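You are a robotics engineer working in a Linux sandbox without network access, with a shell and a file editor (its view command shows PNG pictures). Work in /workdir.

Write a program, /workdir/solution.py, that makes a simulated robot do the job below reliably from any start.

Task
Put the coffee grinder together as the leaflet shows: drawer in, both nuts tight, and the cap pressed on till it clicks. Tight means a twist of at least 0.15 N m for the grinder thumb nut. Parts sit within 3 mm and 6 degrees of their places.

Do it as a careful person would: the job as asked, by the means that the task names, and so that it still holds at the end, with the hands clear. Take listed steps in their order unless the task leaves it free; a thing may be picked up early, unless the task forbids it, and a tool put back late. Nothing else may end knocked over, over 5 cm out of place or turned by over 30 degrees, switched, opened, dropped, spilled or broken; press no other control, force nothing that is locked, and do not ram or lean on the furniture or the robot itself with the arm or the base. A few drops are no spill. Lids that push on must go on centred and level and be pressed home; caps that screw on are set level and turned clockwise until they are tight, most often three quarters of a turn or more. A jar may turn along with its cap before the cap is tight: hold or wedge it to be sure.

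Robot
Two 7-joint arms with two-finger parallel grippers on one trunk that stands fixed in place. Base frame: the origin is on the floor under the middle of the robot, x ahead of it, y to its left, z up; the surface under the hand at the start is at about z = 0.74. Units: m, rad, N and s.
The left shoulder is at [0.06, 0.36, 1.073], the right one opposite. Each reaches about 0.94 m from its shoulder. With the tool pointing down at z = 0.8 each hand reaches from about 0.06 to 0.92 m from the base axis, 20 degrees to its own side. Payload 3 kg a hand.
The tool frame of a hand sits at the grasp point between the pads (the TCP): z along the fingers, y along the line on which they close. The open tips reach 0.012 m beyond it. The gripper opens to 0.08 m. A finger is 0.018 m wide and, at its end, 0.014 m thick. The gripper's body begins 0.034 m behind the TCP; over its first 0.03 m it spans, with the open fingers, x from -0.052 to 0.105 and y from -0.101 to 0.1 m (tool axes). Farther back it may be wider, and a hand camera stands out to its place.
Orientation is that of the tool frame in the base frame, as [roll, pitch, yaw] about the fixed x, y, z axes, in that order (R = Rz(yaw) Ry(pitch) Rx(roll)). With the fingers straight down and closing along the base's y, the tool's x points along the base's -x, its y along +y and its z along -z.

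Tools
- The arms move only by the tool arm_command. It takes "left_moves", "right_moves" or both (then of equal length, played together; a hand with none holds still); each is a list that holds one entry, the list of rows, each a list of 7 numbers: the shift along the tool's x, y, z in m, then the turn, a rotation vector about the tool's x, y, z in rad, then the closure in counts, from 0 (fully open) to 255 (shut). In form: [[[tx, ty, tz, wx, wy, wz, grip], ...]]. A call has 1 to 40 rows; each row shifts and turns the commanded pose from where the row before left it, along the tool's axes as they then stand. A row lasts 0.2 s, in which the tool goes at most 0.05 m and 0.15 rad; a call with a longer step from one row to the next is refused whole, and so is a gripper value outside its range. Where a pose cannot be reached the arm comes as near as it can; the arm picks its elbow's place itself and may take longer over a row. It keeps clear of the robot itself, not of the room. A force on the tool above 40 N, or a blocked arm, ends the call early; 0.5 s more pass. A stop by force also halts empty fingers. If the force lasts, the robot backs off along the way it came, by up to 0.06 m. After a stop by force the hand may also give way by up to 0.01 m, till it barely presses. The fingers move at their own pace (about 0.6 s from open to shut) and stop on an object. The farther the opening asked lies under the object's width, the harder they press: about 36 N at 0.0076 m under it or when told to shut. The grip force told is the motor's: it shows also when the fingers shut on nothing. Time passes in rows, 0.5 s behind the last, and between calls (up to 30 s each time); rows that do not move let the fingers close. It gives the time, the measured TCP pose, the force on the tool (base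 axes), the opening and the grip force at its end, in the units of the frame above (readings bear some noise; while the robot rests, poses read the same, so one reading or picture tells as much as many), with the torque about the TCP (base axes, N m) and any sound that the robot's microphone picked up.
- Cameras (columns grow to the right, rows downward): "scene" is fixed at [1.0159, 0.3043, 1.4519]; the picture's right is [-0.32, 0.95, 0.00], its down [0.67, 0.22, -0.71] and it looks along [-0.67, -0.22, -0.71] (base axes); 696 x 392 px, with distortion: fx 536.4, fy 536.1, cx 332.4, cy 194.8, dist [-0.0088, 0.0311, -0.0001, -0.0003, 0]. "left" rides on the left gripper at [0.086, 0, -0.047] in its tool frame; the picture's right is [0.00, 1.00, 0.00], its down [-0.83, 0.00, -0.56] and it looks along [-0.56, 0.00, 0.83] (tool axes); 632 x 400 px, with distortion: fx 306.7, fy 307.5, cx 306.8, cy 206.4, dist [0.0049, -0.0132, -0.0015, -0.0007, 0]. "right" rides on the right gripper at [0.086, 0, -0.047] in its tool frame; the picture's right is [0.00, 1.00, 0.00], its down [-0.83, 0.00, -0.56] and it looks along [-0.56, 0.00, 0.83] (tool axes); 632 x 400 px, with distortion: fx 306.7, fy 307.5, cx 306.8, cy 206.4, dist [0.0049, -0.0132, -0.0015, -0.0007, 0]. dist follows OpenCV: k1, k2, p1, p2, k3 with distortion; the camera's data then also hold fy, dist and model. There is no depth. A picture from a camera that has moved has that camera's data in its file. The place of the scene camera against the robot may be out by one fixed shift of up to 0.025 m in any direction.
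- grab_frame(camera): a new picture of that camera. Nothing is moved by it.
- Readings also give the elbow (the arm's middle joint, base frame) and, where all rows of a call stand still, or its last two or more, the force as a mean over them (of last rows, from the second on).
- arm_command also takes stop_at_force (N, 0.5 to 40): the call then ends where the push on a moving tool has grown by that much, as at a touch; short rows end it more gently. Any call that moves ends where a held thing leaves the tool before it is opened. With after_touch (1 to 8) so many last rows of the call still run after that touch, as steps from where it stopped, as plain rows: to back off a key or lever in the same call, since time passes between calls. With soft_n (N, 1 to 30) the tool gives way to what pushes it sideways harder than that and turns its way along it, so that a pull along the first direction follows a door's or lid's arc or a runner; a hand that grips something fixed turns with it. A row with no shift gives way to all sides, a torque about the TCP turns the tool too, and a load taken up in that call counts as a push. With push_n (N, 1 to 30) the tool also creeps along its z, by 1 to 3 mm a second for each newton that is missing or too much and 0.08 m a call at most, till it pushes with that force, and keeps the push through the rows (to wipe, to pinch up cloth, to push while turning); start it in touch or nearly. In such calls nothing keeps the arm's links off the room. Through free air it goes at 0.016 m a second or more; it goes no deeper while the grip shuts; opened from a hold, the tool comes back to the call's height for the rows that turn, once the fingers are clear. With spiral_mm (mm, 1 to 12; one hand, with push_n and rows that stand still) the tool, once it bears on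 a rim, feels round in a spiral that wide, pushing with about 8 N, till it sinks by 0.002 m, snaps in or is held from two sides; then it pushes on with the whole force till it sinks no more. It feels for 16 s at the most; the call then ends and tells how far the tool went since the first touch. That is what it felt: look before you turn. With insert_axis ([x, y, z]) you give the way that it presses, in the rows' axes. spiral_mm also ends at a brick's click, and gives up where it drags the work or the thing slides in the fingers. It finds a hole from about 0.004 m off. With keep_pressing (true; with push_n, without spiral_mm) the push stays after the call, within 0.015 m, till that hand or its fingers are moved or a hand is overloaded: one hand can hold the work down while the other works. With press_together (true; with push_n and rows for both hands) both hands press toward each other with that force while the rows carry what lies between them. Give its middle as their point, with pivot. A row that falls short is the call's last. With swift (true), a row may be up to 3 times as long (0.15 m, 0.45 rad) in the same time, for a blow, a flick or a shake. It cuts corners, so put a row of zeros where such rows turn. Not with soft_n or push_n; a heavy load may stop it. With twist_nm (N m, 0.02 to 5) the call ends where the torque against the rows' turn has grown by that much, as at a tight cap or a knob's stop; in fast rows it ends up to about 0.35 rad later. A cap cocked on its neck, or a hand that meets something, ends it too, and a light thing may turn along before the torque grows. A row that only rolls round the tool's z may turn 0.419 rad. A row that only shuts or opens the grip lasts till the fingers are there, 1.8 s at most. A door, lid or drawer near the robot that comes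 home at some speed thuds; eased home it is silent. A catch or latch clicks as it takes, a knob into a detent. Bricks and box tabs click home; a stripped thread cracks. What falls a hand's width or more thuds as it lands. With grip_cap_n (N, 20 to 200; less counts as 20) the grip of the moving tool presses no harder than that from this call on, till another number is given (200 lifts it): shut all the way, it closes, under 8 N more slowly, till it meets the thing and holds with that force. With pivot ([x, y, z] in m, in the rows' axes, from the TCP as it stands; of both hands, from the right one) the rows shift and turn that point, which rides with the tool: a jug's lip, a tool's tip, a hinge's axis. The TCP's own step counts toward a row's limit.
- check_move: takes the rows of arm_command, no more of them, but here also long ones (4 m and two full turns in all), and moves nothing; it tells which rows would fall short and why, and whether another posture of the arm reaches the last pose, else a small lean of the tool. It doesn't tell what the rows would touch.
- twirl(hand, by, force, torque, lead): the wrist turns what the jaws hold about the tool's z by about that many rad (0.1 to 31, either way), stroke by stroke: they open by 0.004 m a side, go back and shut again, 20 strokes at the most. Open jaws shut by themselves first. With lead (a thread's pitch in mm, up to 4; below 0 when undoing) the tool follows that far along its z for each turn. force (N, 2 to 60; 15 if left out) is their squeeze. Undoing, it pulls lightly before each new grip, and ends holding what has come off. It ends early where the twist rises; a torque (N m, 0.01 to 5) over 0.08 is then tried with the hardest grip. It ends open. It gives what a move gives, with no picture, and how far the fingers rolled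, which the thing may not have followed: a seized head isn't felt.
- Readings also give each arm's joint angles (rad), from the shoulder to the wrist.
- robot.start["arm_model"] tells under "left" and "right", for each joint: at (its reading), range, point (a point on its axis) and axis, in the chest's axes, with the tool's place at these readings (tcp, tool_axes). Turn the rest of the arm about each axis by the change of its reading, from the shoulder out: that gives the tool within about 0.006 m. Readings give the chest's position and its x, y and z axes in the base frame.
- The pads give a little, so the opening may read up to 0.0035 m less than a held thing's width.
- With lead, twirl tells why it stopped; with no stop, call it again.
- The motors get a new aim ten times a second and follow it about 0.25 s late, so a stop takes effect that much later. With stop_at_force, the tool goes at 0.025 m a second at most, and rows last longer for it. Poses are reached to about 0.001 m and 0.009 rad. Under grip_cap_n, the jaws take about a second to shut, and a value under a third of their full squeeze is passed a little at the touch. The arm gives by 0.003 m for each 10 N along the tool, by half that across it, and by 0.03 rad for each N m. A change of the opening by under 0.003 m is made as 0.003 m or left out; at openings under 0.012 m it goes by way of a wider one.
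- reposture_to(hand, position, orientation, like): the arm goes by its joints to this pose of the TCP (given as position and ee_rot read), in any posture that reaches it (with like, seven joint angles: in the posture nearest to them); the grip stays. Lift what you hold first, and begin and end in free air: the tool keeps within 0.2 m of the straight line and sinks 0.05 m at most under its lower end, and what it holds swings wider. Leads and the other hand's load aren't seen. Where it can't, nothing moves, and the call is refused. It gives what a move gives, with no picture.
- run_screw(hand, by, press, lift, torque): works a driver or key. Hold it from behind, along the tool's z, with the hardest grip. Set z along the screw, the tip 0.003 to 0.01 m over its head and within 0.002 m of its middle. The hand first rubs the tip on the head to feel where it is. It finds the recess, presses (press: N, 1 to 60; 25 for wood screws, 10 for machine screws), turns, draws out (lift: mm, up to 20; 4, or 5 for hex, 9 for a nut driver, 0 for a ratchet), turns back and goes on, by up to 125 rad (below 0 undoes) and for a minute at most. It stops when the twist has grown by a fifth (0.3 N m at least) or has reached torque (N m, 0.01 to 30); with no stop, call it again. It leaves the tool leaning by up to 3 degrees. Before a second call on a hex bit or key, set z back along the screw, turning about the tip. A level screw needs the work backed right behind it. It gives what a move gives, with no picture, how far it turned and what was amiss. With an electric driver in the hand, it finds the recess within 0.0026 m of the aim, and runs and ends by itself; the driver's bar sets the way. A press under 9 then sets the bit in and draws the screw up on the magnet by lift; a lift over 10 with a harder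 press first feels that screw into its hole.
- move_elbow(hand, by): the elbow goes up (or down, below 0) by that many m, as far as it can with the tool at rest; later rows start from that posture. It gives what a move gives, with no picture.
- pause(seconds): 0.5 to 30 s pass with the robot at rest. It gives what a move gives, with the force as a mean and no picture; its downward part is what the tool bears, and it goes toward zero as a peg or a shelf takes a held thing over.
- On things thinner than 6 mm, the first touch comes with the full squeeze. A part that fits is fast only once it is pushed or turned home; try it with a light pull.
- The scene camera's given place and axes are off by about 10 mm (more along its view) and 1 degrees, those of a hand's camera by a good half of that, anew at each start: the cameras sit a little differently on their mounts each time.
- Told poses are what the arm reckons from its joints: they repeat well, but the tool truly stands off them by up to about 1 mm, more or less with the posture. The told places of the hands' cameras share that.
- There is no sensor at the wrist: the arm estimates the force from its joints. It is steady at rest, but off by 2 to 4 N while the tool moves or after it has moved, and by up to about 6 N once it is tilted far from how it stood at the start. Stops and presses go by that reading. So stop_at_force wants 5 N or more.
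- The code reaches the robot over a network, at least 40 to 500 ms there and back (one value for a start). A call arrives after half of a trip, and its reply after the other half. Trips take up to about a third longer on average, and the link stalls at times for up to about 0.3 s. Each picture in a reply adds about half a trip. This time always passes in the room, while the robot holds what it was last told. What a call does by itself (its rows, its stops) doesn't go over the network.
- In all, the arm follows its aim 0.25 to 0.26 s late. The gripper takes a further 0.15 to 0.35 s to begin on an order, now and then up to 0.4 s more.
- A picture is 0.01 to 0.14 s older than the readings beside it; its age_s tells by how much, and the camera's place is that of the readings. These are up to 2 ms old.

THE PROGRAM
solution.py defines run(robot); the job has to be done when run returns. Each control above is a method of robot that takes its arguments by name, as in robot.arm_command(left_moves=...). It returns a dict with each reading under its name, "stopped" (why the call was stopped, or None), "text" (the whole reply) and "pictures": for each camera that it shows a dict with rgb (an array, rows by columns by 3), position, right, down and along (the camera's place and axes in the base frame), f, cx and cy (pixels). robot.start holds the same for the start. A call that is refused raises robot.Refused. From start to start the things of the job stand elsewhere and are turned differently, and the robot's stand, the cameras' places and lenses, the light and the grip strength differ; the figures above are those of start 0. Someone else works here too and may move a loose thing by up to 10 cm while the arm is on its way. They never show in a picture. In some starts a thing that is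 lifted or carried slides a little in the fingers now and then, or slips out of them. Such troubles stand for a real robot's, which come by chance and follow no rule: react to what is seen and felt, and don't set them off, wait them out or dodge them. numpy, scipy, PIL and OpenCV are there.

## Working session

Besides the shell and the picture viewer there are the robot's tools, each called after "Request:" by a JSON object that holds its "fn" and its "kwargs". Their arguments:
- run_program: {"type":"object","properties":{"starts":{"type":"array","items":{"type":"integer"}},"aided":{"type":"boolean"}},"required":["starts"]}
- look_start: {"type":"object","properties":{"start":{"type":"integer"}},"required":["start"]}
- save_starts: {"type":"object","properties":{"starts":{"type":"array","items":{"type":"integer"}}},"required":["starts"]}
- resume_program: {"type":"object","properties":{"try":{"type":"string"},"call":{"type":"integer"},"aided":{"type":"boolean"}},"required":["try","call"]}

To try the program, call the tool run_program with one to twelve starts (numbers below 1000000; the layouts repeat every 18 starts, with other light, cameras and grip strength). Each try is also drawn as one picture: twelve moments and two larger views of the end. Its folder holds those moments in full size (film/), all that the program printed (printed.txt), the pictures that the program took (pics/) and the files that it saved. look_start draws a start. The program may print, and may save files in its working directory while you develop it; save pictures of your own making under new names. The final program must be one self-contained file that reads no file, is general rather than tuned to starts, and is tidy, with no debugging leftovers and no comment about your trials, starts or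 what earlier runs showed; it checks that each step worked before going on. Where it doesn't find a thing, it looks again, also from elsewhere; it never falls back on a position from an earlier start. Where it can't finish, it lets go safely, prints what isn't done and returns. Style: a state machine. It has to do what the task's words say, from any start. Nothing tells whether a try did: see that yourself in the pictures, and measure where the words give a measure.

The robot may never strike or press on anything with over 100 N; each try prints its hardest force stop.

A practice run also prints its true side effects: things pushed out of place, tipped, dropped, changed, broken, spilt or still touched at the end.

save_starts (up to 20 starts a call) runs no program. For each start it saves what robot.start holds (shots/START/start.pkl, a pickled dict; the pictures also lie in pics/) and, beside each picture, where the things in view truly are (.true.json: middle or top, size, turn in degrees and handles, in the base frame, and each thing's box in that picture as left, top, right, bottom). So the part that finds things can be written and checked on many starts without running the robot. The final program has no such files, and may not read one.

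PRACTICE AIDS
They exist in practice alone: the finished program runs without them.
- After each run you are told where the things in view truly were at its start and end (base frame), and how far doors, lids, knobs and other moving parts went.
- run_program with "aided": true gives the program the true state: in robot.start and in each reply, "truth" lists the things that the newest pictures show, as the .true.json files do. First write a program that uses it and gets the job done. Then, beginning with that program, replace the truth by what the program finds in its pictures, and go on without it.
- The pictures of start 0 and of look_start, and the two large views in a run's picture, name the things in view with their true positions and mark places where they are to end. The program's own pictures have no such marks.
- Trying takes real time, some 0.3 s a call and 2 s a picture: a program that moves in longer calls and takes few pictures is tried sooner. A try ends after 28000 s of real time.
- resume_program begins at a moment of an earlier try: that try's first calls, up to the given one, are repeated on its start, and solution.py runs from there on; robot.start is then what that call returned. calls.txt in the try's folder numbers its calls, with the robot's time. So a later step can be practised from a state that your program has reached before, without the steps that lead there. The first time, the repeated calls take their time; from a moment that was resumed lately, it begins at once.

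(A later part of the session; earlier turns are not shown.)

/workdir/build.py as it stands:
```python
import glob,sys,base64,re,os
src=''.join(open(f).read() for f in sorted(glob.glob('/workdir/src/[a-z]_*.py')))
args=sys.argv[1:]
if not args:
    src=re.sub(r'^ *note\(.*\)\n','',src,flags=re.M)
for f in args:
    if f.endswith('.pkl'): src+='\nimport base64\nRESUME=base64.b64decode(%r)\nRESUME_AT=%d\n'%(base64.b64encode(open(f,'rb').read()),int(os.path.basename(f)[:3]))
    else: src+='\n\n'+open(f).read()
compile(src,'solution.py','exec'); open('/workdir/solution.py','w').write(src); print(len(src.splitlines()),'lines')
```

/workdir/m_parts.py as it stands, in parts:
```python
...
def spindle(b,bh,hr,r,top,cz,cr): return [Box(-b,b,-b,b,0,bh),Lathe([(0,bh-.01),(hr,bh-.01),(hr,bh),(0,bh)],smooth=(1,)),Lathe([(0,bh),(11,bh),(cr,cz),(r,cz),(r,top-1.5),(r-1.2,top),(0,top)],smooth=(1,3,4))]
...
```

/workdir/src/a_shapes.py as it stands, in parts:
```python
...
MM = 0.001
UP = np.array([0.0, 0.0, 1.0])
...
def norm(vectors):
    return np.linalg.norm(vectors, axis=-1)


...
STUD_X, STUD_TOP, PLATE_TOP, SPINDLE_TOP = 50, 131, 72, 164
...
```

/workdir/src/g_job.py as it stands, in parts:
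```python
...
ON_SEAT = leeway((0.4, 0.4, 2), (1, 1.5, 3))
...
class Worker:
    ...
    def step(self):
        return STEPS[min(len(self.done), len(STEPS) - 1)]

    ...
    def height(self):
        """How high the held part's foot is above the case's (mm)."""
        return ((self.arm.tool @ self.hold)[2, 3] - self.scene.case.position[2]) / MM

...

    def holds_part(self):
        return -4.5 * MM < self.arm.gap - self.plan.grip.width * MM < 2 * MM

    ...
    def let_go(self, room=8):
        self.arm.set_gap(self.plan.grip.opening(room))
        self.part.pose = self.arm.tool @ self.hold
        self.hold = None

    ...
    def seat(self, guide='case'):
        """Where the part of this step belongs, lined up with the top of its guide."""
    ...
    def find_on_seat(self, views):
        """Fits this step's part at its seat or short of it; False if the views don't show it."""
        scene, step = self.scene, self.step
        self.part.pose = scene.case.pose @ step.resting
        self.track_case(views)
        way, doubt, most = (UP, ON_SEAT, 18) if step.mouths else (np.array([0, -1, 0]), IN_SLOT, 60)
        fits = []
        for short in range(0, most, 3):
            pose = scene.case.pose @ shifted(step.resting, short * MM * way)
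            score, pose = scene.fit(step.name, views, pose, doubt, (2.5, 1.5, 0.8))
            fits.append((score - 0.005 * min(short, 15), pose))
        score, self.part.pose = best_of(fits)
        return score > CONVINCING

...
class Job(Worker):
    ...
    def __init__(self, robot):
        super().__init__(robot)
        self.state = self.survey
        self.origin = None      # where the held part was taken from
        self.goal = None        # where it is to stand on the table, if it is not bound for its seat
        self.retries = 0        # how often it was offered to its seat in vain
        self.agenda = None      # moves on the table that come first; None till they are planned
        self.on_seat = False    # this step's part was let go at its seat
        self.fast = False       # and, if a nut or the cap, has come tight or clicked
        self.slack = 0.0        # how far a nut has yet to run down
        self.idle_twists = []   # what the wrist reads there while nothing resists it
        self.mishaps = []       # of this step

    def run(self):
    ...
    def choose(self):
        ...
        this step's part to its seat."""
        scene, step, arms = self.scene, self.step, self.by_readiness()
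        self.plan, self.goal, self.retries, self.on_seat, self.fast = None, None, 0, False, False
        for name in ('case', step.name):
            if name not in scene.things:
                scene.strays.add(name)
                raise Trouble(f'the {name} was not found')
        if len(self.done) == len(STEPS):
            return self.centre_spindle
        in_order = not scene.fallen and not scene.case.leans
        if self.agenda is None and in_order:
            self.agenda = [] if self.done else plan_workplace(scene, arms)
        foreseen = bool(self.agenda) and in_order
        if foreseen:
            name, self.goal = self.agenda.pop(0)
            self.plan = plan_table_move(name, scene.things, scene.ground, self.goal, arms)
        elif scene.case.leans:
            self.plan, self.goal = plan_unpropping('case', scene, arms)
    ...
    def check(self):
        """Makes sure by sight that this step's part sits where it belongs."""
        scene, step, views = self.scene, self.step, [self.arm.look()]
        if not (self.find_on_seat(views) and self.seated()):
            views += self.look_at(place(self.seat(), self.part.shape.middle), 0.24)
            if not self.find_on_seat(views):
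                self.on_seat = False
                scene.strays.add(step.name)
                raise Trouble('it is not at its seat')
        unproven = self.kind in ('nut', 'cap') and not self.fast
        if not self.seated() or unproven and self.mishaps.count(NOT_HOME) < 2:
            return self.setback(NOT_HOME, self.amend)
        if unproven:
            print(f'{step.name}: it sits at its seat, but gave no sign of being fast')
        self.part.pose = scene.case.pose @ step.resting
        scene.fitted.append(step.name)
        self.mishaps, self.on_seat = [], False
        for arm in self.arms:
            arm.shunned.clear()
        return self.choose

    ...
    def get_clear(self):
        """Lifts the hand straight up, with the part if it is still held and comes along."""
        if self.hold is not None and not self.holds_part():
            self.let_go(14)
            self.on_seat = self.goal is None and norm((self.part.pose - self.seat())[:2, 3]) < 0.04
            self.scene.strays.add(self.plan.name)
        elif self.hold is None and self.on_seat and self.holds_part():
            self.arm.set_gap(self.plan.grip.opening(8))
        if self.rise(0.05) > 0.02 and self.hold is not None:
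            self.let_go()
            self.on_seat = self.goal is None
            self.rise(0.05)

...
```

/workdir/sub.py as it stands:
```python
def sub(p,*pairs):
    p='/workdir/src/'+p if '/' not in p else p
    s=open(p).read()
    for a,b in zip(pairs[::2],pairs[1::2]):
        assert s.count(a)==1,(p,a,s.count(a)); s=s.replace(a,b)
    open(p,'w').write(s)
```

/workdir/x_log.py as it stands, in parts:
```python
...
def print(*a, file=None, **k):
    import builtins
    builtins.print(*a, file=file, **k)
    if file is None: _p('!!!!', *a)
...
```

```bash
cd /workdir && cat src/f_plan.py
```

```text
# ---------------------------------------------------------------------------------------------
# Choosing grasps and places
# ---------------------------------------------------------------------------------------------

@dataclass(frozen=True)
class Grip:
    """How a kind of part is held (mm, degrees)."""
    width: float
    spots: tuple            # where the pads' middle may lie, in the part's frame
    lowest: float           # the fingertips stay above this height of the part
    headings: tuple = (0,)  # 0: the fingers close along the part's y; 90: along its x
    tilts: tuple = (0, 15, 30, 42)
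    drops: tuple = (0,)     # heights above its seat at which it may be let go
    leans: tuple = (0,)     # sideways leans of the hand, which then holds the part by two edges
    skew: float = 0         # the closing fingers swing the part round by so much, either way

    def opening(self, room):
        return float(np.clip((self.width + room + 0.4 * self.skew) * MM, 0.02, FULL_GAP))

    def swings(self):
        spot = np.array(self.spots[0]) * MM
        return [pose_of(spot, (0, 0, np.radians(skew))) @ pose_of(-spot)
                for skew in {self.skew, -self.skew}]

    def grasps(self, middle):
        """Tool poses in the part's frame, each with a cost for how far it is from upright."""
        angles = map(np.radians, (self.leans, self.tilts, self.headings))
        for lean, tilt, heading, (x, y, z) in itertools.product(*angles, self.spots):
            tips = (12 - PAD_MIDDLE) * np.cos(tilt) + 9 * abs(np.sin(tilt))
            pads = tool_pose(np.array([x, y, max(z, self.lowest + tips)]) * MM, heading, tilt)
            leaning = pose_of(middle, (lean, 0, 0)) @ pose_of(-middle)
            grasp = leaning @ pads @ pose_of((0, 0, -PAD_MIDDLE * MM))
            yield grasp, max(tilt, -5 * tilt) + 5 * abs(lean)


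GRIPS = {
    'case': Grip(39.5, ((0, -40, 68), (0, 41, 68)), 62, (0, 180), (0, 12)),
    'drawer': Grip(55, ((0, 12, 27), (0, 20, 27)), 19, (90, 270)),
    'ring': Grip(39.6, ((0, 0, 19),), 13.5, drops=(0, 4)),
    'spindle': Grip(7.8, ((0, 0, 80),), 60),
    'hopper': Grip(74, ((0, 0, 35.5),), 20, tilts=(30, 36, 42, 48), drops=(0, 4, 8)),
    'bridge': Grip(20, ((0, 0, 6), (19, 0, 6), (-19, 0, 6), (0, 0, 7.5)), 0, tilts=(0, 18),
                   drops=(0, 8, 11), leans=(0, 7, -7, 19, -19)),
    'nut': Grip(23, ((0, 0, 10),), 3),
    'spacer': Grip(18, ((0, 0, 12),), 3),
    'crank': Grip(18.6, ((0, 0, 11.5),), 5.5, tuple(range(0, 360, 30)), (0, 20, 36)),
    'cap': Grip(18, ((0, 0, 8),), 1.5),
}
# For moves on the table there are further grips, to get a part away from beside something tall.
TABLE_GRIPS = {kind: [replace(grip, tilts=tuple({0, 15, -12, -16, -20, *grip.tilts}), drops=(0,))]
               for kind, grip in GRIPS.items()}
TABLE_GRIPS['drawer'].append(Grip(7.6, ((0, -3.8, 34),), 28, (0, 180), (0,)))
TABLE_GRIPS['bridge'].append(Grip(20, tuple((x, 0, 6) for x in (20, -20, 32, -32, 44, -44)), 1.2,
                                  (0, 180), (-12, 0, 20, 35)))
# How the open fingers straddle the crank's knob and the cap, to nudge them.
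KNOB = Grip(27.2, ((70, 0, 28),), 10, (0, 180, 20, 200, -20, 160), (0, 20, 36))
CAP_SIDES = Grip(18, ((0, 0, 8),), 3, (0, 180, 15, 195, -15, 165), (0, 20, 36))
MOVE_COST = 5               # of a move that is no step of the leaflet
CASE_DRIFT = 4 * MM         # the case may come to stand this far from where it was meant to
CAMERA = np.array([0.086, 0, -0.047])
PAD_MIDDLE = 6      # mm beyond the TCP
HOVER = 0.05        # m above a grasp or a seat, from where the camera takes aim
DRAWER_LIFT = 1.5 * MM      # the drawer goes in this far above the floor of its opening
DRAWER_OUT = 90 * MM        # and sets out from this far before its seat
LANE = grid(spread(-0.033, 0.033, 0.006), spread(-0.119, -0.015, 0.006), [0]).reshape(-1, 3)
PUSH_ROOM = 10 * MM         # the fingers that push it home come down this far before its knob
SHOVE_GAP = 0.07            # of the fingers that push the case,
SHOVE_ROOM = 0.02           # which come down this far before its wall


def drawer_stop(grasp):
    """How far before its seat the drawer has to be let go, for the fingers to clear the case."""
    return grasp[1, 3] + 20 * MM


def likenesses(shape):
    """The turns about its own z that leave a shape as it is."""
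    return np.array([level((0, 0, 0), yaw)
                     for yaw in np.arange(0, 2 * np.pi - 0.01, shape.period or np.radians(7.5))])


def cloud_of(solids, step):
    return np.vstack([solid.surface(step) for solid in solids])


@functools.cache
def finger_cloud(gap):
    return cloud_of(finger_boxes(gap), 4 * MM)


def carried(tools, points):
    """Points of the tool frame, for each of several tool poses."""
    columns = np.c_[points, np.ones(len(points))].T.astype(np.float32)
    return (tools[:, :3].astype(np.float32) @ columns).transpose(0, 2, 1)


HAND_CLOUD = np.vstack([cloud_of(HAND_SOLIDS[:4], 5 * MM), cloud_of(HAND_SOLIDS[4:], 12 * MM)])
# Balls that cover the elbow and the forearm, which bows out beside the wrist: how far each lies
# along the forearm, the elbow's axis and the wrist's axis, and its radius.
LINK_BALLS = np.array([
    (0, -0.06, 0, 0.08), (0, 0.06, 0, 0.08), (0.15, 0, 0, 0.065), (0.3, 0, 0, 0.065),
    (0.45, 0, 0.01, 0.065), (0.6, 0, 0.06, 0.045), (0.72, 0, 0.075, 0.04), (0.85, 0, 0.08, 0.045),
    (1, 0, 0.08, 0.06), (1, 0, 0, 0.07)])
UNDERSIDE = unit(grid(spread(-1, 1, 0.5), spread(-1, 1, 0.5), [-1, -0.25]).reshape(-1, 3))
MARGIN_COSTS = ((12 * MM, 0.4), (6 * MM, 0.8), (3 * MM, 1.8), (1.5 * MM, np.inf))


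def link_centres(arm, joints):
    """The centres of LINK_BALLS for rows of joint angles."""
    _, pivots, axes = arm.forward(joints)
    along, across, aside, _ = LINK_BALLS.T[..., None]
    return (pivots[:, 3:4] * (1 - along) + pivots[:, 4:5] * along
            + axes[:, 3:4] * across - arm.side * axes[:, 5:6] * aside)


def hand_costs(tools, gaps, for_fingers, for_hand):
    """The cost of each tool pose by how narrowly the hand clears things; inf where it doesn't."""
    fingers = np.vstack([finger_cloud(gap) for gap in gaps])

    def clear(tools, margin, thinning=1):
        tips, hand = carried(tools, fingers[::thinning]), carried(tools, HAND_CLOUD[::thinning])
        return ((tips[..., 2] > for_fingers.under(tips, margin) + 0.3 * MM).all(1)
                & (hand[..., 2] > for_hand.under(hand, margin) + margin).all(1))

    costs = np.where(clear(tools, 1.5 * MM, 13), 0, np.inf)
    tight = np.flatnonzero(costs == 0)
    for margin, cost in MARGIN_COSTS:
        tight = tight[~clear(tools[tight], margin)]
        costs[tight] += cost
    sight = carried(tools, np.linspace(CAMERA, (0, 0, 0), 16)[:-3])
    sight[..., 2] += HOVER * np.linspace(1, 0, 16)[:-3]
    return costs + 3 * (sight[..., 2] < for_fingers.under(sight, 3 * MM)).any(1)


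def corner_costs(arm, tools, porches, relief):
    """The further costs of tool poses beside the other arm's base, with the slanting ways out."""
    ways = np.linspace(raised(tools, 0.02), porches, 8).reshape(-1, 4, 4)
    costs = hand_costs(ways, (0.04,), relief, relief).reshape(8, -1).max(0)
    outline = cloud_of([HAND_SOLIDS[0], *HAND_SOLIDS[3:]], 12 * MM)
    gaps = norm(carried(tools, outline)[..., :2] - arm.neighbour).min(1)
    possible = (gaps > 0.1) & (tools[:, 2, 3] < TABLE + 0.05)
    return np.where(possible, costs + 3 + 100 * np.maximum(0.115 - gaps, 0), np.inf)


def arm_costs(arm, tools, relief):
    """The cost of each tool pose by how easily the arm reaches it and the way up from it."""
    above = arm.porches(tools)
    above[:, 2, 3] = np.maximum(tools[:, 2, 3] + HOVER, TABLE + 0.22)
    joints, room = arm.solve(np.concatenate([tools, above]))
    centres = link_centres(arm, joints)
    links = centres[:, :, None] + LINK_BALLS[:, 3, None, None] * UNDERSIDE
    room[(links[..., 2] < relief.under(links, 15 * MM) + 0.01).any((1, 2))] = -1
    berths = norm(centres[..., :2] - arm.neighbour).min(1).reshape(2, -1)
    room = np.where((berths[0] > 0.14) & (berths[1] > 0.28), room.reshape(2, -1).min(0), -1)
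    costs = 3 * np.maximum(0.55 - room, 0) + 0.04 * abs(joints[:len(tools), 6] + 0.8)
    cramped = (room > 0.12) & (above[:, 1, 3] != tools[:, 1, 3])
    if cramped.any():
        costs[cramped] += corner_costs(arm, tools[cramped], above[cramped], relief)
    for tool in arm.shunned:
        alike = abs(wrap(heading_of(tools) - heading_of(tool))) < 0.4
        costs += (norm(tools[:, :2, 3] - tool[:2, 3]) < 0.15) * np.where(alike, 2, 1)
    return np.where(room > 0.12, costs, np.inf)


def stance_costs(tools, gaps, arms, relief, for_hand=None):
    """The costs of an array of tool poses, for each arm. The first of the arms is preferred."""
    flat = tools.reshape(-1, 4, 4)
    costs = np.tile(hand_costs(flat, gaps, relief, for_hand or relief), (len(arms), 1))
    clear = np.isfinite(costs[0])
    for rank, arm in enumerate(arms if clear.any() else ()):
        costs[rank, clear] += arm_costs(arm, flat[clear], relief) + 0.4 * rank
    return costs.reshape(len(arms), *tools.shape[:-2])


@dataclass
class Plan:
    """How one part is taken from where it is to where it goes."""
    name: str
    arm: Arm
    grip: Grip
    grasp: np.ndarray       # the tool in the part's frame
    pick_turn: np.ndarray   # which likeness of the part is meant where it stands,
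    put_turn: np.ndarray    # and which where it goes
    drop: float
    cost: float


class Handling:
    """The ways to handle one thing with one grip, among the other things."""

    def __init__(self, name, things, ground, arms, grip):
        self.name, self.arms, self.grip = name, arms, grip
        self.body = things[name]
        self.others = ground.plus([body for other, body in things.items() if other != name])
        self.put_turns = likenesses(self.body.shape)
        self.turns = np.vstack([self.put_turns @ swing for swing in grip.swings()])
        self.grasps, self.slants = map(np.array, zip(*grip.grasps(self.body.shape.middle)))

    def costs(self, poses, turns, room, for_hand=None):
        """The costs of holding it at these poses, turned so: by arm, pose, grasp and turn."""
        tools = np.reshape(poses, (-1, 1, 1, 4, 4)) @ turns @ self.grasps[:, None]
        gaps = self.grip.opening(room), self.grip.width * MM
        costs = stance_costs(tools, gaps, self.arms, self.others, for_hand)
        return costs + self.slants[:, None] / 2

    def picks(self, poses=None):
        return self.costs(self.body.pose if poses is None else poses, self.turns, 14)

    def puts(self, goal):
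        """The costs of letting it go at the goal: by arm, drop, grasp and likeness."""
        drops = np.array(self.grip.drops)
        poses = [raised(goal, drop * MM) for drop in drops]
        there = self.others.plus([Body(self.body.shape, goal)])
        return self.costs(poses, self.put_turns, 8, there) + 0.08 * drops[:, None, None]

    def rightings(self, goal):
        """The costs of setting it, a fallen part, down at the goal so that it comes to its next
        rest. It may be let go some degrees short of that, to settle by itself."""
        shape = self.body.shape
        yaws, shorts = grid(np.radians(np.arange(0, 360, 20)), (0, 6, 12, 18)).reshape(-1, 2).T
        self.put_turns = np.array([level((0, 0, 0), yaw) @ shape.turned(0, short - shape.tip)
                                   for yaw, short in zip(yaws, shorts)])
        return self.costs(goal, self.put_turns, 8) + 0.15 * shorts

    def slides(self, seat):
        """The costs of sliding it, a drawer, toward its seat and pushing it home."""
        ways = [[seat @ pose_of((0, -out, DRAWER_LIFT)) @ grasp
                 for out in (DRAWER_OUT, drawer_stop(grasp))] for grasp in self.grasps]
        gaps = self.grip.opening(8), self.grip.width * MM
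        costs = stance_costs(np.array(ways), gaps, self.arms, self.others).mean(2) + self.slants / 2
        blocked = (self.others.under(place(seat, LANE), 6 * MM).max() > TABLE + 6 * MM
                   or np.isinf(plan_push(seat, 0.045, self.others, self.arms)[0]))
        return costs[:, None, :, None] + (np.inf if blocked else 0)

    def plan(self, puts):
        """The best plan to take it from where it is to one of these puts, or None."""
        picks = self.picks() if np.isfinite(puts.min()) else puts[:, :1]
        costs = picks.min(3) + puts.min(3)
        arm, drop, grasp = np.unravel_index(costs.argmin(), costs.shape)
        if np.isinf(costs.min()):
            return None
        pick_turn = self.turns[picks[arm, 0, grasp].argmin()]
        put_turn = self.put_turns[puts[arm, drop, grasp].argmin()]
        return Plan(self.name, self.arms[arm], self.grip, self.grasps[grasp], pick_turn, put_turn,
                    self.grip.drops[drop] * MM, costs.min())


def plan_push(seat, out, relief, arms):
    """How shut fingers push the drawer in from so far out: the cost, the arm and the tool's pose
    in the drawer's frame."""
    pushes = np.array([tool_pose((0, -0.036, 0.022), *np.radians(angles))
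                       for angles in ((90, 0), (270, 0), (270, 15), (270, 30), (90, -15))])
    stages = np.array([seat @ pose_of((0, y, 0)) @ pushes for y in (-out - PUSH_ROOM, 0)])
    costs = stance_costs(stages, (0,), arms, relief).mean(1)
    which, push = np.unravel_index(costs.argmin(), costs.shape)
    return costs.min(), arms[which], pushes[push]


def plan_straddle(name, grip, pose, scene, arms):
    """How the fingers straddle a fitted part at this pose: the cost, the arm and the tool's pose
    in the part's frame."""
    grasps, slants = map(np.array, zip(*grip.grasps(SHAPES[name].middle)))
    gaps = grip.width * MM, grip.opening(32)
    costs = stance_costs(pose @ grasps, gaps, arms, scene.relief(name), scene.relief()) + slants
    which, grasp = np.unravel_index(costs.argmin(), costs.shape)
    return costs.min(), arms[which], grasps[grasp]


def seating(step, things, ground, arms):
    """The handling of a step's part, and the costs of its puts at its seat."""
    kind, case = kind_of(step.name), things['case']
    seat = level(case.position, yaw_of(case.pose)) @ step.pose
    grip = GRIPS[kind]
    if kind in ('nut', 'cap'):      # these are turned or pressed along the tool's axis
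        grip = replace(grip, tilts=(0,))
    handling = Handling(step.name, things, ground, arms, grip)
    return handling, handling.slides(seat) if kind == 'drawer' else handling.puts(seat)


def table_handlings(name, things, ground, arms):
    shape, grips = things[name].shape, TABLE_GRIPS[kind_of(name)]
    if isinstance(shape, Fallen):
        tilts = (*range(-35, -10, 3), 0, 20, *range(35, 75, 3))
        across = Grip(shape.width, shape.spots[:1], 1.5, (0, 180), tilts)
        grips = [across, replace(across, tilts=(0, 20, 40), leans=(10, -10, 20, -20))]
        length = shape.solids[0].corners[:, 1].max() / MM
        if shape.period and length < 30:    # a short one can be taken by its ends, too
            middle = place(shape.lie, np.array([0, 0, length / 2]) * MM) / MM + (0, 0, 3)
            grips.append(Grip(length, (tuple(middle),), 1.5, (90, 270), (-12, 0, 20, 40)))
        grips += [replace(across, spots=(spot,), tilts=(-12, 0, 20, 40), leans=leans, skew=skew)
                  for skew, leans in ((0, (0, 15, -15)), (20, (0,)), (40, (0,)), (55, (0,)))
                  for spot in shape.spots if shape.width + 0.4 * skew < 66]
    return [Handling(name, things, ground, arms, grip) for grip in grips]


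def plan_table_move(name, things, ground, goal, arms):
    """A plan to stand a thing elsewhere on the table, with the first grip that serves, or None."""
    plans = (way.plan(way.puts(goal)) for way in table_handlings(name, things, ground, arms))
    return next(filter(None, plans), None)


def room_on_table(scene, bodies):
    """On the relief's grid, the distance to the table's edge, its clutter or one of the bodies."""
    free = scene.ground.plus(bodies).heights < TABLE + MM
    free &= cv2.erode(scene.table, disc(6 * MM)) > 0
    return cv2.distanceTransform(free.astype(np.uint8), cv2.DIST_L2, 5) * Relief.CELL


def free_places(shape, room, arms):
    """Poses at which a shape has room on the table, spot by spot, the most promising first."""
    spots = Relief.points()[::8, ::8][room[::8, ::8] > 0.02]
    centred = np.array([level((0, 0, 0), yaw) @ pose_of(-shape.middle * [1, 1, 0])
                        for yaw in np.arange(0, shape.period - 0.01, np.pi / 6)] or [np.eye(4)])
    outlines = carried(centred, shape.cloud[::1 + len(shape.cloud) // 150])
    gaps = room[Relief.cells(spots[:, None, None] + outlines)].min(2)
    far = np.sort([norm(spots[:, :2] - arm.shoulder[:2]) for arm in arms], 0)
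    costs = 30 * np.maximum(0.06 - gaps.max(1), 0) + far[1] + 10 * np.maximum(far[0] - 0.68, 0)
    costs[(gaps.max(1) < 0.012) | (far[0] > 0.8)] = np.inf
    while np.isfinite(costs.min(initial=np.inf)):
        best = costs.argmin()
        yield np.array([shifted(pose, spots[best]) for pose in centred[gaps[best] >= 0.012]])
        costs[norm(spots - spots[best]) < 0.04] = np.inf


def plan_aside(then, puts, now, later, scene, arms):
    """Where to stand a part, from among things as they are now, so that it can then be taken to
    one of these puts among things as they will be later. Returns the cost of both moves and that
    goal, or None."""
    ways = table_handlings(then.name, now, scene.ground, arms)
    firsts = [(way, way.picks().min(3)) for way in ways]
    firsts = [(way, picks) for way, picks in firsts if np.isfinite(picks.min())]
    if not firsts or np.isinf(puts.min()):
        return None
    others = [body for things in (now, later) for name, body in things.items() if name != then.name]
    if not scene.fitted:
        lane = later['case'].pose @ STEPS[0].pose @ pose_of((0, -DRAWER_OUT, 0))
        others.append(Body(SHAPES['drawer'], lane))
    found = []
    places = free_places(then.body.shape, room_on_table(scene, others), arms)
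    for poses in itertools.islice(places, 40):
        costs = (then.picks(poses).min(3) + puts.min((1, 3))[:, None]).min((0, 2))
        poses, costs = poses[np.isfinite(costs)], costs[np.isfinite(costs)]
        if len(poses):
            moves = [(picks + way.costs(poses, way.put_turns, 14).min(3)).min((0, 2))
                     for way, picks in firsts]
            costs += MOVE_COST + np.min(moves, 0)
            if np.isfinite(costs.min()):
                found.append((costs.min(), poses[costs.argmin()]))
        if len(found) == 4:
            break
    return min(found, key=lambda item: item[0], default=None)


def plan_onward(way, puts, goal, scene, arms):
    """The first move that brings a part on toward one of these puts: there at once, to a better
    place first, or that of a neighbour out of its way. Returns the plan and its goal."""
    things, ground = scene.things, scene.ground
    plan = way.plan(puts)
    if plan:
        return plan, goal
    name, aside = way.name, plan_aside(way, puts, things, things, scene, arms)
    berth = Body(Shape([tube(None, 90, 1, 2)], 0), way.body.pose)
    for step in () if aside else STEPS[len(scene.fitted):]:
        rest = {other: body for other, body in things.items() if other != step.name}
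        if (step.name in things and way.name in rest
                and norm(things[step.name].middle - way.body.middle) < 0.13
                and any(np.isfinite(handling.picks().min())
                        for handling in table_handlings(way.name, rest, ground, arms))):
            name, later = step.name, {**things, 'berth': berth}
            aside = plan_aside(*seating(step, things, ground, arms), things, later, scene, arms)
            if aside:
                break
    if not aside:
        return None, None
    return plan_table_move(name, things, ground, aside[1], arms), aside[1]


def plan_righting(name, scene, arms):
    """The next move that brings a fallen part back toward upright, and its goal on the table."""
    way = table_handlings(name, scene.things, scene.ground, arms)[0]
    circle = Shape([hole(way.body.shape.radius / MM, 0)], 0)
    places = free_places(circle, room_on_table(scene, scene.bodies(name)), arms)
    choices = [(way.rightings(goal), goal) for goal, in itertools.islice(places, 8)]
    if not choices:
        return None, None
    picks = way.picks().min(3)
    puts, goal = min(choices, key=lambda choice: (
        (picks + choice[0].min(3)).min(), np.isinf(choice[0].min(3)).sum()))
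    return plan_onward(way, puts, goal, scene, arms)


def plan_next(scene, arms):
    """The move that is due, and its goal if that is on the table: a fallen part is set upright,
    else the part of the next step is brought on toward its seat."""
    if scene.fallen:
        return plan_righting(scene.fallen[0], scene, arms)
    way, puts = seating(STEPS[len(scene.fitted)], scene.things, scene.ground, arms)
    return plan_onward(way, puts, None, scene, arms)


def shoves(scene, arms):
    """Ways to push the case over the bare table with open fingers, the shortest first: the arm,
    the tool's pose at the case's wall, and the shift."""
    case, loose = scene.case, scene.bodies('case', *scene.fitted)
    room, low = room_on_table(scene, loose), scene.ground.plus(loose)
    cloud = assembly(len(scene.fitted)).cloud
    foot = place(case.pose, cloud[cloud[:, 2] < 0.04][::5])
    pushes = np.array([tool_pose((-0.071, aside, height), *np.radians(angles))
                       for aside in (0, 0.012, -0.012) for height in (0.033, 0.045)
                       for angles in ((180, 35), (180, 50), (0, -25), (0, -35))])
    for length, quarter in itertools.product((0.04, 0.07, 0.1, 0.13), range(4)):
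        face = level(case.position, yaw_of(case.pose) + quarter * np.pi / 2)
        way, tools = face[:3, 0], face @ pushes
        swept = foot + np.multiply.outer(spread(0, length + 0.01, 0.01), way)[:, None]
        ahead = swept[case_gaps(place(inverse(case.pose), swept), lane=False) > 4 * MM]
        if room[Relief.cells(ahead)].min() < MM:
            continue
        stages = np.array([shifted(tools, share * way) for share in spread(0, length, 0.02)])
        costs = (stance_costs(shifted(tools, -SHOVE_ROOM * way), (SHOVE_GAP,), arms, scene.relief())
                 + stance_costs(tools, (SHOVE_GAP,), arms, low, scene.relief())
                 + stance_costs(stages, (SHOVE_GAP,), arms, low).max(1))
        which, push = np.unravel_index(costs.argmin(), costs.shape)
        if np.isfinite(costs.min()):
            yield arms[which], tools[push], length * way


def plan_shove(scene, arms):
    """The first push on the case after which the next move can be made and the seats that are
    still empty can be reached; or None."""
    for arm, tool, shift in shoves(scene, arms):
        later = copy.copy(scene)
        later.things = {name: copy.copy(body) for name, body in scene.things.items()}
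        later.move('case', shifted(scene.case.pose, shift))
        things, puts = dict(later.things), []
        for step in STEPS[len(scene.fitted):]:
            things[step.name] = Body(SHAPES[kind_of(step.name)], later.case.pose @ step.pose)
            puts.append(seating(step, things, scene.ground, arms)[1].min())
        if np.isfinite(sum(puts)) and plan_next(later, arms)[0] is not None:
            return arm, tool, shift
    return None


def plan_unpropping(name, scene, arms):
    """A plan to stand a leaning thing on the bare table, and its goal there."""
    places = free_places(scene.things[name].shape, room_on_table(scene, scene.bodies()), arms)
    for poses in itertools.islice(places, 6):
        for goal in poses:
            plan = plan_table_move(name, scene.things, scene.ground, goal, arms)
            if plan:
                return plan, goal
    return None, None


def case_gaps(points, lane):
    """How far points, given in the case's frame, lie from the case or from the drawer's lane."""
    x, y = abs(points[..., 0]), points[..., 1]
    gaps = np.maximum(x - 0.064, abs(y) - 0.064)
    return np.minimum(gaps, np.maximum(x - 0.033, abs(y + 0.118) - 0.057)) if lane else gaps


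def case_places(scene, arms):
    """Poses for the case, the most promising first, each with the parts that are in its way."""
    case, others = scene.case, {name: b for name, b in scene.things.items() if name != 'case'}
    room = room_on_table(scene, [])
    spots = Relief.points()[::8, ::8][room[::8, ::8] > 0.07]
    spots = np.vstack([case.position * [1, 1, 0] + TABLE * UP, spots])
    far = np.sort([norm(spots[:, :2] - arm.shoulder[:2]) for arm in arms], 0)
    reachable = (far[0] > 0.33) & (far[0] < 0.72)
    spots, far = spots[reachable], far[1, reachable]
    outline = SHAPES['case'].solids[2].surface(8 * MM)
    places = []
    for turn in np.radians(np.arange(-180, 180, 15)):
        turned = level((0, 0, 0), yaw_of(case.pose) + turn)
        costs = 2 * norm(spots - case.position) + 8 * np.maximum(far - 0.70, 0) + 0.1 * abs(turn)
        costs[room[Relief.cells(spots[:, None] + place(turned, outline))].min(1) < 7 * MM] = np.inf
        lanes = spots[:, None] + place(turned @ STEPS[0].pose, LANE)
        costs[scene.ground.under(lanes, 6 * MM).max(1) > TABLE + 6 * MM] = np.inf
        crowds = {}
        for name, body in others.items():
            points = (body.cloud[::1 + len(body.cloud) // 60] - spots[:, None]) @ turned[:3, :3]
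            gaps = case_gaps(points, lane=name != 'drawer').min(1)
            crowds[name] = gaps < 9 * MM
            costs += 10 * np.clip(0.045 - case_gaps(points, lane=False).min(1), 0, 0.036)
            costs[crowds[name]] += np.inf if name in ('block', 'spindle', 'rest', 'bridge') else 1.2
        for i in np.flatnonzero(np.isfinite(costs)):
            crowd = [name for name in crowds if crowds[name][i]]
            places.append((costs[i], shifted(turned, spots[i]), crowd))
    chosen = []
    for _, pose, crowd in sorted(places, key=lambda item: item[0]):
        changes = (inverse(other) @ pose for other in chosen)
        if all(norm(change[:3, 3]) > 0.05 or abs(yaw_of(change)) > 0.6 for change in changes):
            chosen.append(pose)
            yield pose, crowd


def rehearse(scene, case_pose, crowd, arms, limit):
    """The cost of the whole job with the case at this pose (inf from the limit on), and the moves
    on the table that come first, each a name and a goal."""
    now, total, moves = dict(scene.things), 0, []
    later = {name: body for name, body in now.items() if name not in crowd}
    if case_pose is not scene.case.pose:
        later['case'] = Body(SHAPES['case'], case_pose)
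        plan = plan_table_move('case', now, scene.ground, case_pose, arms)
        total, moves = MOVE_COST + plan.cost if plan else np.inf, [('case', case_pose)]
    for step in STEPS:
        if step.name not in now:
            continue
        if total + MOVE_COST * len(set(crowd) - set(later)) >= limit:
            return np.inf, []
        body = now[step.name]
        later[step.name] = body
        way, puts = seating(step, later, scene.ground, arms)
        way.others = way.others.plus(Body(assembly(STEPS.index(step)), pose)
                                     for pose in poses_beside(case_pose, CASE_DRIFT))
        plan = None if step.name in crowd else way.plan(puts)
        first = None if plan or not moves else plan_aside(way, puts, now, later, scene, arms)
        if plan:
            total += plan.cost
        elif first:
            total += first[0]
            moves.insert(-1, (step.name, first[1]))
            now[step.name] = Body(body.shape, first[1])
        elif step.name in crowd:
            total = np.inf
        else:
            hopeless = np.inf if step.name == 'drawer' else 50
            total += (plan_aside(way, puts, later, later, scene, arms) or [hopeless])[0]
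        note('foresee', step.name, plan, total)
        later[step.name] = Body(body.shape, case_pose @ step.pose)
    return total, moves


def plan_workplace(scene, arms):
    """The moves that make room for the job: parts out of the way, then the case to a good place."""
    best, moves = np.inf, []
    places = itertools.chain([(scene.case.pose, [])], case_places(scene, arms))
    for count, (pose, crowd) in enumerate(itertools.islice(places, 60)):
        cost, agenda = rehearse(scene, pose, crowd, arms, best)
        note('place', pose, crowd, cost, [name for name, _ in agenda])
        if cost < best:
            best, moves = cost, agenda
        if best < 22 + 0.6 * count:
            break
    return moves
```

```bash
cd /workdir && cat src/e_scene.py; grep -n "STEPS = " -A 22 src/a_shapes.py; grep -n "class Body" -A 50 src/a_shapes.py
```

```text
# ---------------------------------------------------------------------------------------------
# What is known of the table
# ---------------------------------------------------------------------------------------------

# The things in the order in which they are searched for, the most striking first.
THINGS = ('case', 'hopper', 'drawer', 'bridge', 'block', 'spindle', 'crank', 'ring', 'cap',
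          'spacer', 'nut 1', 'nut 2')
REST_HEIGHT, REST_FLOOR, BLOCK_FLOOR = 12 * MM, 4 * MM, 6 * MM
STANDING = leeway((30, 30, 0.15), (0.05, 0.05, 30))
ON_TABLE = leeway((30, 30, 0.05), (0.02, 0.02, 30))
LEANING = leeway((30, 30, 10), (15, 15, 30))
CONVINCING = 0.36       # the least merit at which a thing counts as seen
SURE = 0.62             # from this merit on, no better match is looked for


def merit(body, views, scenery):
    """How sure it is that the body is where its pose says (0 to 1)."""
    edges, paint, count = agreement(body, views, scenery)
    return edges * paint * min(1.0, count / 20)


def best_of(fits):
    return max(fits, key=lambda fit: fit[0])


def poses_beside(pose, distance):
    return [pose @ pose_of(side * distance * axis) for axis in np.eye(3)[:2] for side in (-1, 1)]


def area_round(body, reach):
    span = reach + body.shape.radius
    return [(centre - span, centre + span) for centre in body.middle[:2]]


class Relief:
    """The height of whatever stands on the table, on a grid."""

    CELL, CORNER, SIZE = 1.5 * MM, (0.05, -0.64), (680, 760)

    def __init__(self, heights):
        self.heights = heights
        self.widened = {}

    @classmethod
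    def points(cls):
        axes = [corner + cls.CELL * np.arange(size) for corner, size in zip(cls.CORNER, cls.SIZE)]
        return grid(*axes, [TABLE])[:, :, 0]

    @classmethod
    def cells(cls, points):
        return tuple(((points[..., i] - corner) / cls.CELL + 0.5).astype(np.int32).clip(0, size - 1)
                     for i, (corner, size) in enumerate(zip(cls.CORNER, cls.SIZE)))

    def plus(self, bodies):
        heights = self.heights.copy()
        for body in bodies:
            cloud = body.cloud
            np.maximum.at(heights, self.cells(cloud), cloud[:, 2].astype(np.float32))
        return Relief(heights)

    def under(self, points, margin):
        """The greatest height within the margin of each point."""
        if margin not in self.widened:
            self.widened[margin] = cv2.dilate(self.heights, disc(margin))
        rows, columns = self.cells(points)
        return self.widened[margin].take(rows * self.SIZE[1] + columns)


def disc(radius):
    return cv2.getStructuringElement(cv2.MORPH_ELLIPSE, (2 * round(radius / Relief.CELL) + 1,) * 2)


class Scene:
    """The things found so far, the parts already fitted, and the bare table between them."""

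    def __init__(self, views):
        self.leaflet = find_leaflet(calibrate(views), views)
        self.things = {}
        self.fitted = []
        self.strays = set()     # things that were dropped or missed, and may lie anyhow
        self.ground = None      # relief of the leaflet and of things that are no part of the job
        self.table = None       # where on the relief's grid the table top is
        balance_white(views, [self.leaflet])
        for _ in range(2):      # the things found serve to calibrate the cameras further
            self.take_stock(views)
            found = self.bodies('rest')
            refine(found, views, self.bodies(), ON_TABLE, (3, 2.5, 1.5, 1), mounts=True)

    @property
    def case(self):
        return self.things['case']

    @property
    def fallen(self):
        return [name for name, body in self.things.items() if isinstance(body.shape, Fallen)]

    def bodies(self, *left_out):
        return [body for name, body in self.things.items() if name not in left_out]

    def relief(self, *left_out):
        return self.ground.plus(self.bodies(*left_out))

    def behind_leaflet(self, points):
        """Points in a level frame at the leaflet's foot, with y counted backward."""
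        foot = level(self.leaflet.position, yaw_of(self.leaflet.pose))
        return place(inverse(foot), points) * [1, -1, 1]

    def riders(self, name):
        """The fitted parts that go wherever this thing goes."""
        return self.fitted if name == 'case' else []

    def take_stock(self, views):
        """Finds anew everything that is not fitted to the case."""
        sweep = Sweep(views, WORK_AREA, [self.leaflet])
        before = self.things
        self.things = {name: body for name, body in before.items() if name == 'rest'}
        for name in sorted(THINGS, key=lambda name: name in self.strays and name != 'case'):
            if name in self.fitted:
                continue
            heights = (REST_HEIGHT, 0) if name == 'bridge' else (0,)
            if name in self.strays and name == 'bridge':
                heights += (REST_FLOOR,)
            if name in self.strays and 'case' in self.things:
                heights += (PLATE_TOP * MM,)
            last, score, body = before.get(name), 0, None
            if last is not None and name in self.strays:
                near = Sweep(views, area_round(last, 0.17), [self.leaflet])
                score, body = self.search(name, near, 4, heights, last)
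            if score < 0.5:
                _, body = best_of([(score + 0.1 * bool(body), body),
                                   self.search(name, sweep, 6, heights, last)])
            if body is not None:
                self.things[name] = body
                for step in STEPS[:len(self.riders(name))]:
                    shape = SHAPES[kind_of(step.name)]
                    self.things[step.name] = Body(shape, body.pose @ step.resting)
        bridge = self.things.get('bridge')
        on_rest = bridge is not None and abs(bridge.position[2] - TABLE - REST_HEIGHT) < 4 * MM
        if on_rest and not ('bridge' in self.strays and 'rest' in before):
            self.things['rest'] = Body(SHAPES['rest'], raised(bridge.pose, -REST_HEIGHT))
        self.map_table(views)

    def search(self, name, sweep, count, heights, last=None):
        """The merit and the body of the best match of a loose thing in the sweep, or 0 and None.
        last is the body as it was last known."""
        kind, fits = kind_of(name), [(0, None)]
        shapes = [SHAPES[kind], *[s for s in FALLEN if s.kind == kind and name in self.strays]]
        for shape in shapes:
            seen = assembly(len(self.fitted)) if name == 'case' else shape
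            sectors = 1 + int(shape.period / 0.55) if isinstance(shape, Fallen) else 1
            poses = [pose for height in heights for pose in sweep.best_poses(
                Body(seen, level((TABLE + height) * UP)), self.vacant(name, sweep, height),
                1 if height > 0.05 else count, sectors)]
            if shape is SHAPES['spindle'] and 'block' in self.things:
                poses.insert(0, raised(self.things['block'].pose, BLOCK_FLOOR))
            if name == 'case':      # its front and back look much alike
                poses = [pose @ level((0, 0, 0), turn) for pose in poses[:2] for turn in (0, np.pi)]
            if last is not None and last.shape is shape and last.position[2] < TABLE + 0.013:
                poses.insert(0, level(last.position, yaw_of(last.pose)))
            score, pose = self.weigh(name, seen, poses, sweep.views)
            if 0.25 < score < SURE:     # it may have settled on the wrong one of two parallel edges
                poses = poses_beside(pose, 4 * MM)
                score, pose = best_of([(score, pose), self.weigh(name, seen, poses, sweep.views)])
            if score and last is not None and last.shape is shape:      # likelier to lie as it did
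                score += 0.06 * (norm(last.position - pose[:3, 3]) < 3 * MM)
            fits.append((score, Body(shape, pose)))
            if score > 0.78:
                break
        if name in self.strays and best_of(fits)[0] < SURE:
            fits += [self.prop_up(name, body, sweep.views) for score, body in fits if score > 0.1]
        score, body = best_of(fits)
        return (score, body) if score > CONVINCING else (0, None)

    def prop_up(self, name, flat, views):
        """The merit and the body of a thing if it leans on something, near a poor flat match."""
        others = self.bodies(name, *self.riders(name))
        props = cKDTree(np.vstack([body.cloud for body in (self.leaflet, *others)]))
        fits = [(0, None)]
        if name != 'case' and props.query(flat.cloud)[0].min() > 0.01:
            return fits[0]
        tilt = min(0.35, 0.016 / flat.shape.radius)
        for bearing in np.radians(np.arange(0, 360, 60)):
            turn = tilt * np.array([np.cos(bearing), np.sin(bearing), 0])
            body = Body(flat.shape, pose_of(flat.middle, turn) @ pose_of(-flat.middle) @ flat.pose)
            body.pose = raised(body.pose, TABLE - body.cloud[:, 2].min())
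            refine([body], views, others, LEANING, (8, 6, 4, 2.5, 1.5, 1))
            score = merit(body, views, others)
            note('search', name, body, views, score)
            propped = name == 'case' or props.query(body.cloud)[0].min() < 3 * MM
            if propped and body.cloud[:, 2].min() > TABLE - 2 * MM:
                fits.append((score - 0.08, body))
        return best_of(fits)

    def vacant(self, name, sweep, height):
        """Where in the sweep the thing could be, at this height above the table."""
        if height > 0.05 and 'case' in self.things:
            off = abs(place(inverse(self.case.pose), sweep.points)[..., :2])
            return (off.max(-1) < 0.062) & (norm(off) > 0.025)
        others = self.bodies(name, 'rest', *self.riders(name))
        taken = cKDTree(np.vstack([self.leaflet.position, *[b.cloud[::3] for b in others]])[:, :2])
        free = np.isinf(taken.query(sweep.points[..., :2], distance_upper_bound=5 * MM)[0])
        behind = self.behind_leaflet(sweep.points)
        return free & ((abs(behind[..., 0]) > 0.21) | (behind[..., 1] < 0))

    def weigh(self, name, shape, poses, views):
        """Fits the shape from each of these poses in turn; returns the best merit and its pose."""
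        scenery, fits = [self.leaflet, *self.bodies(name, *self.riders(name))], [(0, None)]
        for pose in poses:
            body = Body(shape, pose)
            refine([body], views, scenery)
            taken = any(norm(other.middle - body.middle) < 7 * MM
                        for other in scenery if other.shape is not SHAPES['rest'])
            score = 0 if taken else merit(body, views, scenery)
            note('search', name, body, views, score)
            to_ground = min((other[2, 3] - body.position[2] for other in poses), key=abs)
            fits.append((score, raised(body.pose, to_ground)))
            if score > SURE and name != 'case':
                break
        return best_of(fits)

    def map_table(self, views):
        """Notes where the table top is, and what stands on it besides the job's things."""
        points = Relief.points()
        coarse = points[::3, ::3].reshape(-1, 3)
        scenery = [self.leaflet, *self.bodies()]
        bare, seen = np.zeros(len(coarse)), np.zeros(len(coarse))
        for view in views:
            sees = view.sees(coarse, scenery)
            if sees.any():
                colours = np.vstack([view.colours(p) for p in np.array_split(coarse[sees], 4)])
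                greyish = colours.max(1) < 1.3 * colours.min(1)
                bare[sees] += greyish & (abs(colours.mean(1) - 0.85) < 0.55)
                seen += sees
        masks = np.uint8([bare > 0.5 * seen, (bare < 0.25 * seen) & (seen > 1)])
        bare, other = (cv2.resize(mask.reshape(len(points[::3]), -1), points.shape[1::-1])
                       for mask in masks)
        bare = cv2.morphologyEx(bare, cv2.MORPH_OPEN, disc(6 * MM))
        count, patches = cv2.connectedComponents(bare)
        largest = patches == 1 + np.bincount(patches.ravel(), minlength=2)[1:].argmax()
        self.table = np.zeros(bare.shape, np.uint8)
        if count > 1:
            cv2.fillConvexPoly(self.table, cv2.convexHull(cv2.findNonZero(np.uint8(largest))), 1)
        flat = Relief(np.full(bare.shape, TABLE, np.float32))
        known = flat.plus(self.bodies()).under(points, 12 * MM) > TABLE + MM
        clutter = other & cv2.erode(self.table, disc(9 * MM)) & ~known
        clutter = cv2.morphologyEx(clutter, cv2.MORPH_OPEN, disc(3 * MM))
        behind = self.behind_leaflet(points)
        top = self.leaflet.cloud[:, 2].max() - TABLE
        slope = np.clip(behind[..., 1] * self.leaflet.pose[2, 2] / self.leaflet.pose[2, 1], 0, top)
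        slope *= abs(behind[..., 0]) < np.where(behind[..., 1] < 0.16, 0.213, 0.35)
        self.ground = Relief((TABLE + np.maximum(slope, 0.025 * clutter)).astype(np.float32))

    def fit(self, name, views, pose, doubt, reaches):
        """Fits a thing to the views, beginning at this pose; returns its merit and its pose."""
        body, scenery = Body(self.things[name].shape, pose), self.bodies(name)
        refine([body], views, scenery, doubt, reaches)
        score = merit(body, views, scenery)
        note('fit', name, body, views, score)
        return score, body.pose

    def find_near(self, name, views, reach):
        """Looks for a loose thing within reach of where it was; False if it isn't there."""
        known = self.things[name]
        score, pose = self.fit(name, views, known.settled, FLAT, (4, 2.5, 1.5, 1))
        if name in self.strays or score < 0.55 and name != 'spindle':
            sweep = Sweep(views, area_round(known, reach))
            other, body = self.search(name, sweep, 3, [known.cloud[:, 2].min() - TABLE])
            if body and other > score + (0.03 if body.shape is known.shape else 0.14):
                score, pose, known.shape = other, body.pose, body.shape
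        if score > CONVINCING:
            self.move(name, pose)
        return score > CONVINCING

    def track(self, name, views):
        """Fits a standing thing to close views; False if they don't bear it out."""
        start, reaches = self.things[name].settled, (2.5, 1.5, 0.8)
        fits = [self.fit(name, views, start, STANDING, reaches)]
        for pose in poses_beside(start, 2.5 * MM) if fits[0][0] < 0.55 else ():
            score, pose = self.fit(name, views, pose, STANDING, reaches)
            fits.append((score - 0.05, pose))
        score, pose = best_of(fits)
        if score > CONVINCING:
            self.move(name, pose)
        return score > CONVINCING

    def move(self, name, pose):
        change = pose @ inverse(self.things[name].pose)
        for part in [name, *self.riders(name)]:
            self.things[part].pose = change @ self.things[part].pose
323:STEPS = (
324-    Step('drawer', (0, -56, 10)),
325-    Step('ring', (0, 0, 60), ((PLATE_TOP, 'case'),)),
326-    Step('spindle', (0, 0, 60), ((84, 'ring'),)),
327-    Step('hopper', (0, 0, PLATE_TOP), ((84, 'ring'),)),
328-    Step('bridge', (0, 0, 112), ((SPINDLE_TOP, 'spindle'), (STUD_TOP, 'case'))),
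329-    Step('nut 1', (-STUD_X, 0, 120), ((STUD_TOP, 'case'),)),
330-    Step('nut 2', (STUD_X, 0, 120), ((STUD_TOP, 'case'),)),
331-    Step('spacer', (0, 0, 120), ((SPINDLE_TOP, 'spindle'),)),
332-    Step('crank', (0, 0, 140), ((SPINDLE_TOP, 'spindle'),), (1.2, 4)),
333-    Step('cap', (0, 0, 157), ((SPINDLE_TOP + 1.2, 'crank'),), (1.8, 0)),
334-)
335-CRANK, CAP = STEPS[-2:]
336-
337-
338-@functools.cache
339-def assembly(count):
340-    """The case as one shape with the parts of the first so many steps."""
341-    solids = [solid.moved(step.pose[:3, 3])
342-              for step in STEPS[:count] for solid in SHAPES[kind_of(step.name)].solids]
343-    return Shape(SHAPES['case'].solids + solids, 2 * np.pi)
344-
345-
347:class Body:
348-    """A shape at a pose in the base frame."""
349-    shape: Shape
350-    pose: np.ndarray
351-
352-    @property
353-    def position(self):
354-        return self.pose[:3, 3]
355-
356-    @property
357-    def middle(self):
358-        return place(self.pose, self.shape.middle)
359-
360-    @property
361-    def cloud(self):
362-        return place(self.pose, self.shape.cloud)
363-
364-    @property
365-    def leans(self):
366-        return self.pose[2, 2] < np.cos(np.radians(3))
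367-
368-    @property
369-    def settled(self):
370-        """Its pose without the slight tilt that fitting leaves; a real lean is kept."""
371-        return self.pose if self.leans else level(self.position, yaw_of(self.pose))
372-
373-    def hides(self, points, eye):
374-        """Which of the points this body keeps the eye from seeing."""
375-        toward = unit(eye - points)
376-        near = norm(np.cross(self.middle - points, toward)) < self.shape.radius + MM
377-        hidden = np.zeros(len(points), bool)
378-        if near.any():
379-            reach, _ = self.shape.hit(place(inverse(self.pose), points[near]),
380-                                      toward[near] @ self.pose[:3, :3])
381-            hidden[near] = reach < norm(eye - points[near])
382-        return hidden
383-
384-
385-def finger_boxes(gap, grown=0.0):
386-    """The two fingers at this opening, in the tool frame, grown by so many mm."""
387-    inner = gap / MM / 2
388-    sections = (9, 14, -5, 12), (10, 20, -13, -5), (11, 27, -34, -13)
389-    return [Box(None, both(half + grown), (side * (inner - grown), side * (inner + thick + grown)),
390-                (back, front + grown))
391-            for side in (-1, 1) for half, thick, back, front in sections]
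392-
393-
394-HAND_SOLIDS = [
395-    Box(None, both(21), both(101), (-64, -34)), Box(None, both(32), both(104), (-105, -64)),
396-    Box(None, (-52, -20), both(16), (-82, -46)), Box(None, (75, 110), both(14), (-82, -47)),
397-    Box(None, (20, 100), both(16), (-150, -70)),
```

```bash
cd /workdir && cp -r src src_bak10 && PYTHONPATH=/workdir python3 - <<'P'
from sub import sub
sub('g_job.py',
'''    def holds_part(self):
''','''    def on_spindle(self):
        """Whether the held part has been threaded on the spindle."""
        off = (self.arm.tool @ self.hold - self.seat())[:2, 3]
        guides = [guide for _, guide in self.step.mouths]
        return 'spindle' in guides and norm(off) < 5 * MM and self.height() < SPINDLE_TOP - 2.5

    def holds_part(self):
''',
'''        """Lifts the hand straight up, with the part if it is still held and comes along."""
''','''        """Lifts the hand straight up, with the part if it is still held and comes along. A part
        on the spindle is left there, as it might bind and draw the spindle out."""
''',
'''        elif self.hold is None and self.on_seat and self.holds_part():
''','''        elif self.hold is not None and self.goal is None and self.on_spindle():
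            self.let_go(6.5)
            self.on_seat = True
        elif self.hold is None and self.on_seat and self.holds_part():
''',
'''(UP, ON_SEAT, 18) if''','''(UP, ON_SEAT, 22) if''',
'''        if unproven:
            print(f'{step.name}: it sits at its seat, but gave no sign of being fast')
''','''        if unproven:
            print(f'Not done: the {step.name} sits at its seat, but gave no sign of being fast.')
            self.loose.append(step.name)
''',
'''        self.mishaps = []       # of this step
''','''        self.loose = []         # parts that sit at their seats, but may not be fast
        self.mishaps = []       # of this step
''',
'''            return self.centre_spindle
''','''            return self.point_crank if 'cap' in self.loose else self.centre_spindle
''')
P
diff src_bak10/g_job.py src/g_job.py; ls runs/033_start110/snaps | head -30; python3 build.py x_log.py runs/033_start110/snaps/137_insert.pkl
```

```text
176a177,182
>     def on_spindle(self):
>         """Whether the held part has been threaded on the spindle."""
>         off = (self.arm.tool @ self.hold - self.seat())[:2, 3]
>         guides = [guide for _, guide in self.step.mouths]
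>         return 'spindle' in guides and norm(off) < 5 * MM and self.height() < SPINDLE_TOP - 2.5
> 
272c278
<         way, doubt, most = (UP, ON_SEAT, 18) if step.mouths else (np.array([0, -1, 0]), IN_SLOT, 60)
---
>         way, doubt, most = (UP, ON_SEAT, 22) if step.mouths else (np.array([0, -1, 0]), IN_SLOT, 60)
314a321
>         self.loose = []         # parts that sit at their seats, but may not be fast
356c363
<             return self.centre_spindle
---
>             return self.point_crank if 'cap' in self.loose else self.centre_spindle
654c661,662
<             print(f'{step.name}: it sits at its seat, but gave no sign of being fast')
---
>             print(f'Not done: the {step.name} sits at its seat, but gave no sign of being fast.')
>             self.loose.append(step.name)
740c748,749
<         """Lifts the hand straight up, with the part if it is still held and comes along."""
---
>         """Lifts the hand straight up, with the part if it is still held and comes along. A part
>         on the spindle is left there, as it might bind and draw the spindle out."""
744a754,756
>         elif self.hold is not None and self.goal is None and self.on_spindle():
>             self.let_go(6.5)
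>             self.on_seat = True
029_choose.pkl
029_pick.pkl
038_set_down.pkl
046_choose.pkl
046_pick.pkl
056_slide_in.pkl
065_push_drawer.pkl
071_check.pkl
072_choose.pkl
072_pick.pkl
082_insert.pkl
092_check.pkl
093_choose.pkl
093_pick.pkl
101_insert.pkl
110_check.pkl
111_choose.pkl
111_pick.pkl
119_insert.pkl
128_check.pkl
129_choose.pkl
129_pick.pkl
137_insert.pkl
151_recover.pkl
156_insert.pkl
170_check.pkl
171_choose.pkl
171_pick.pkl
179_insert.pkl
186_run_down.pkl
2805 lines
```

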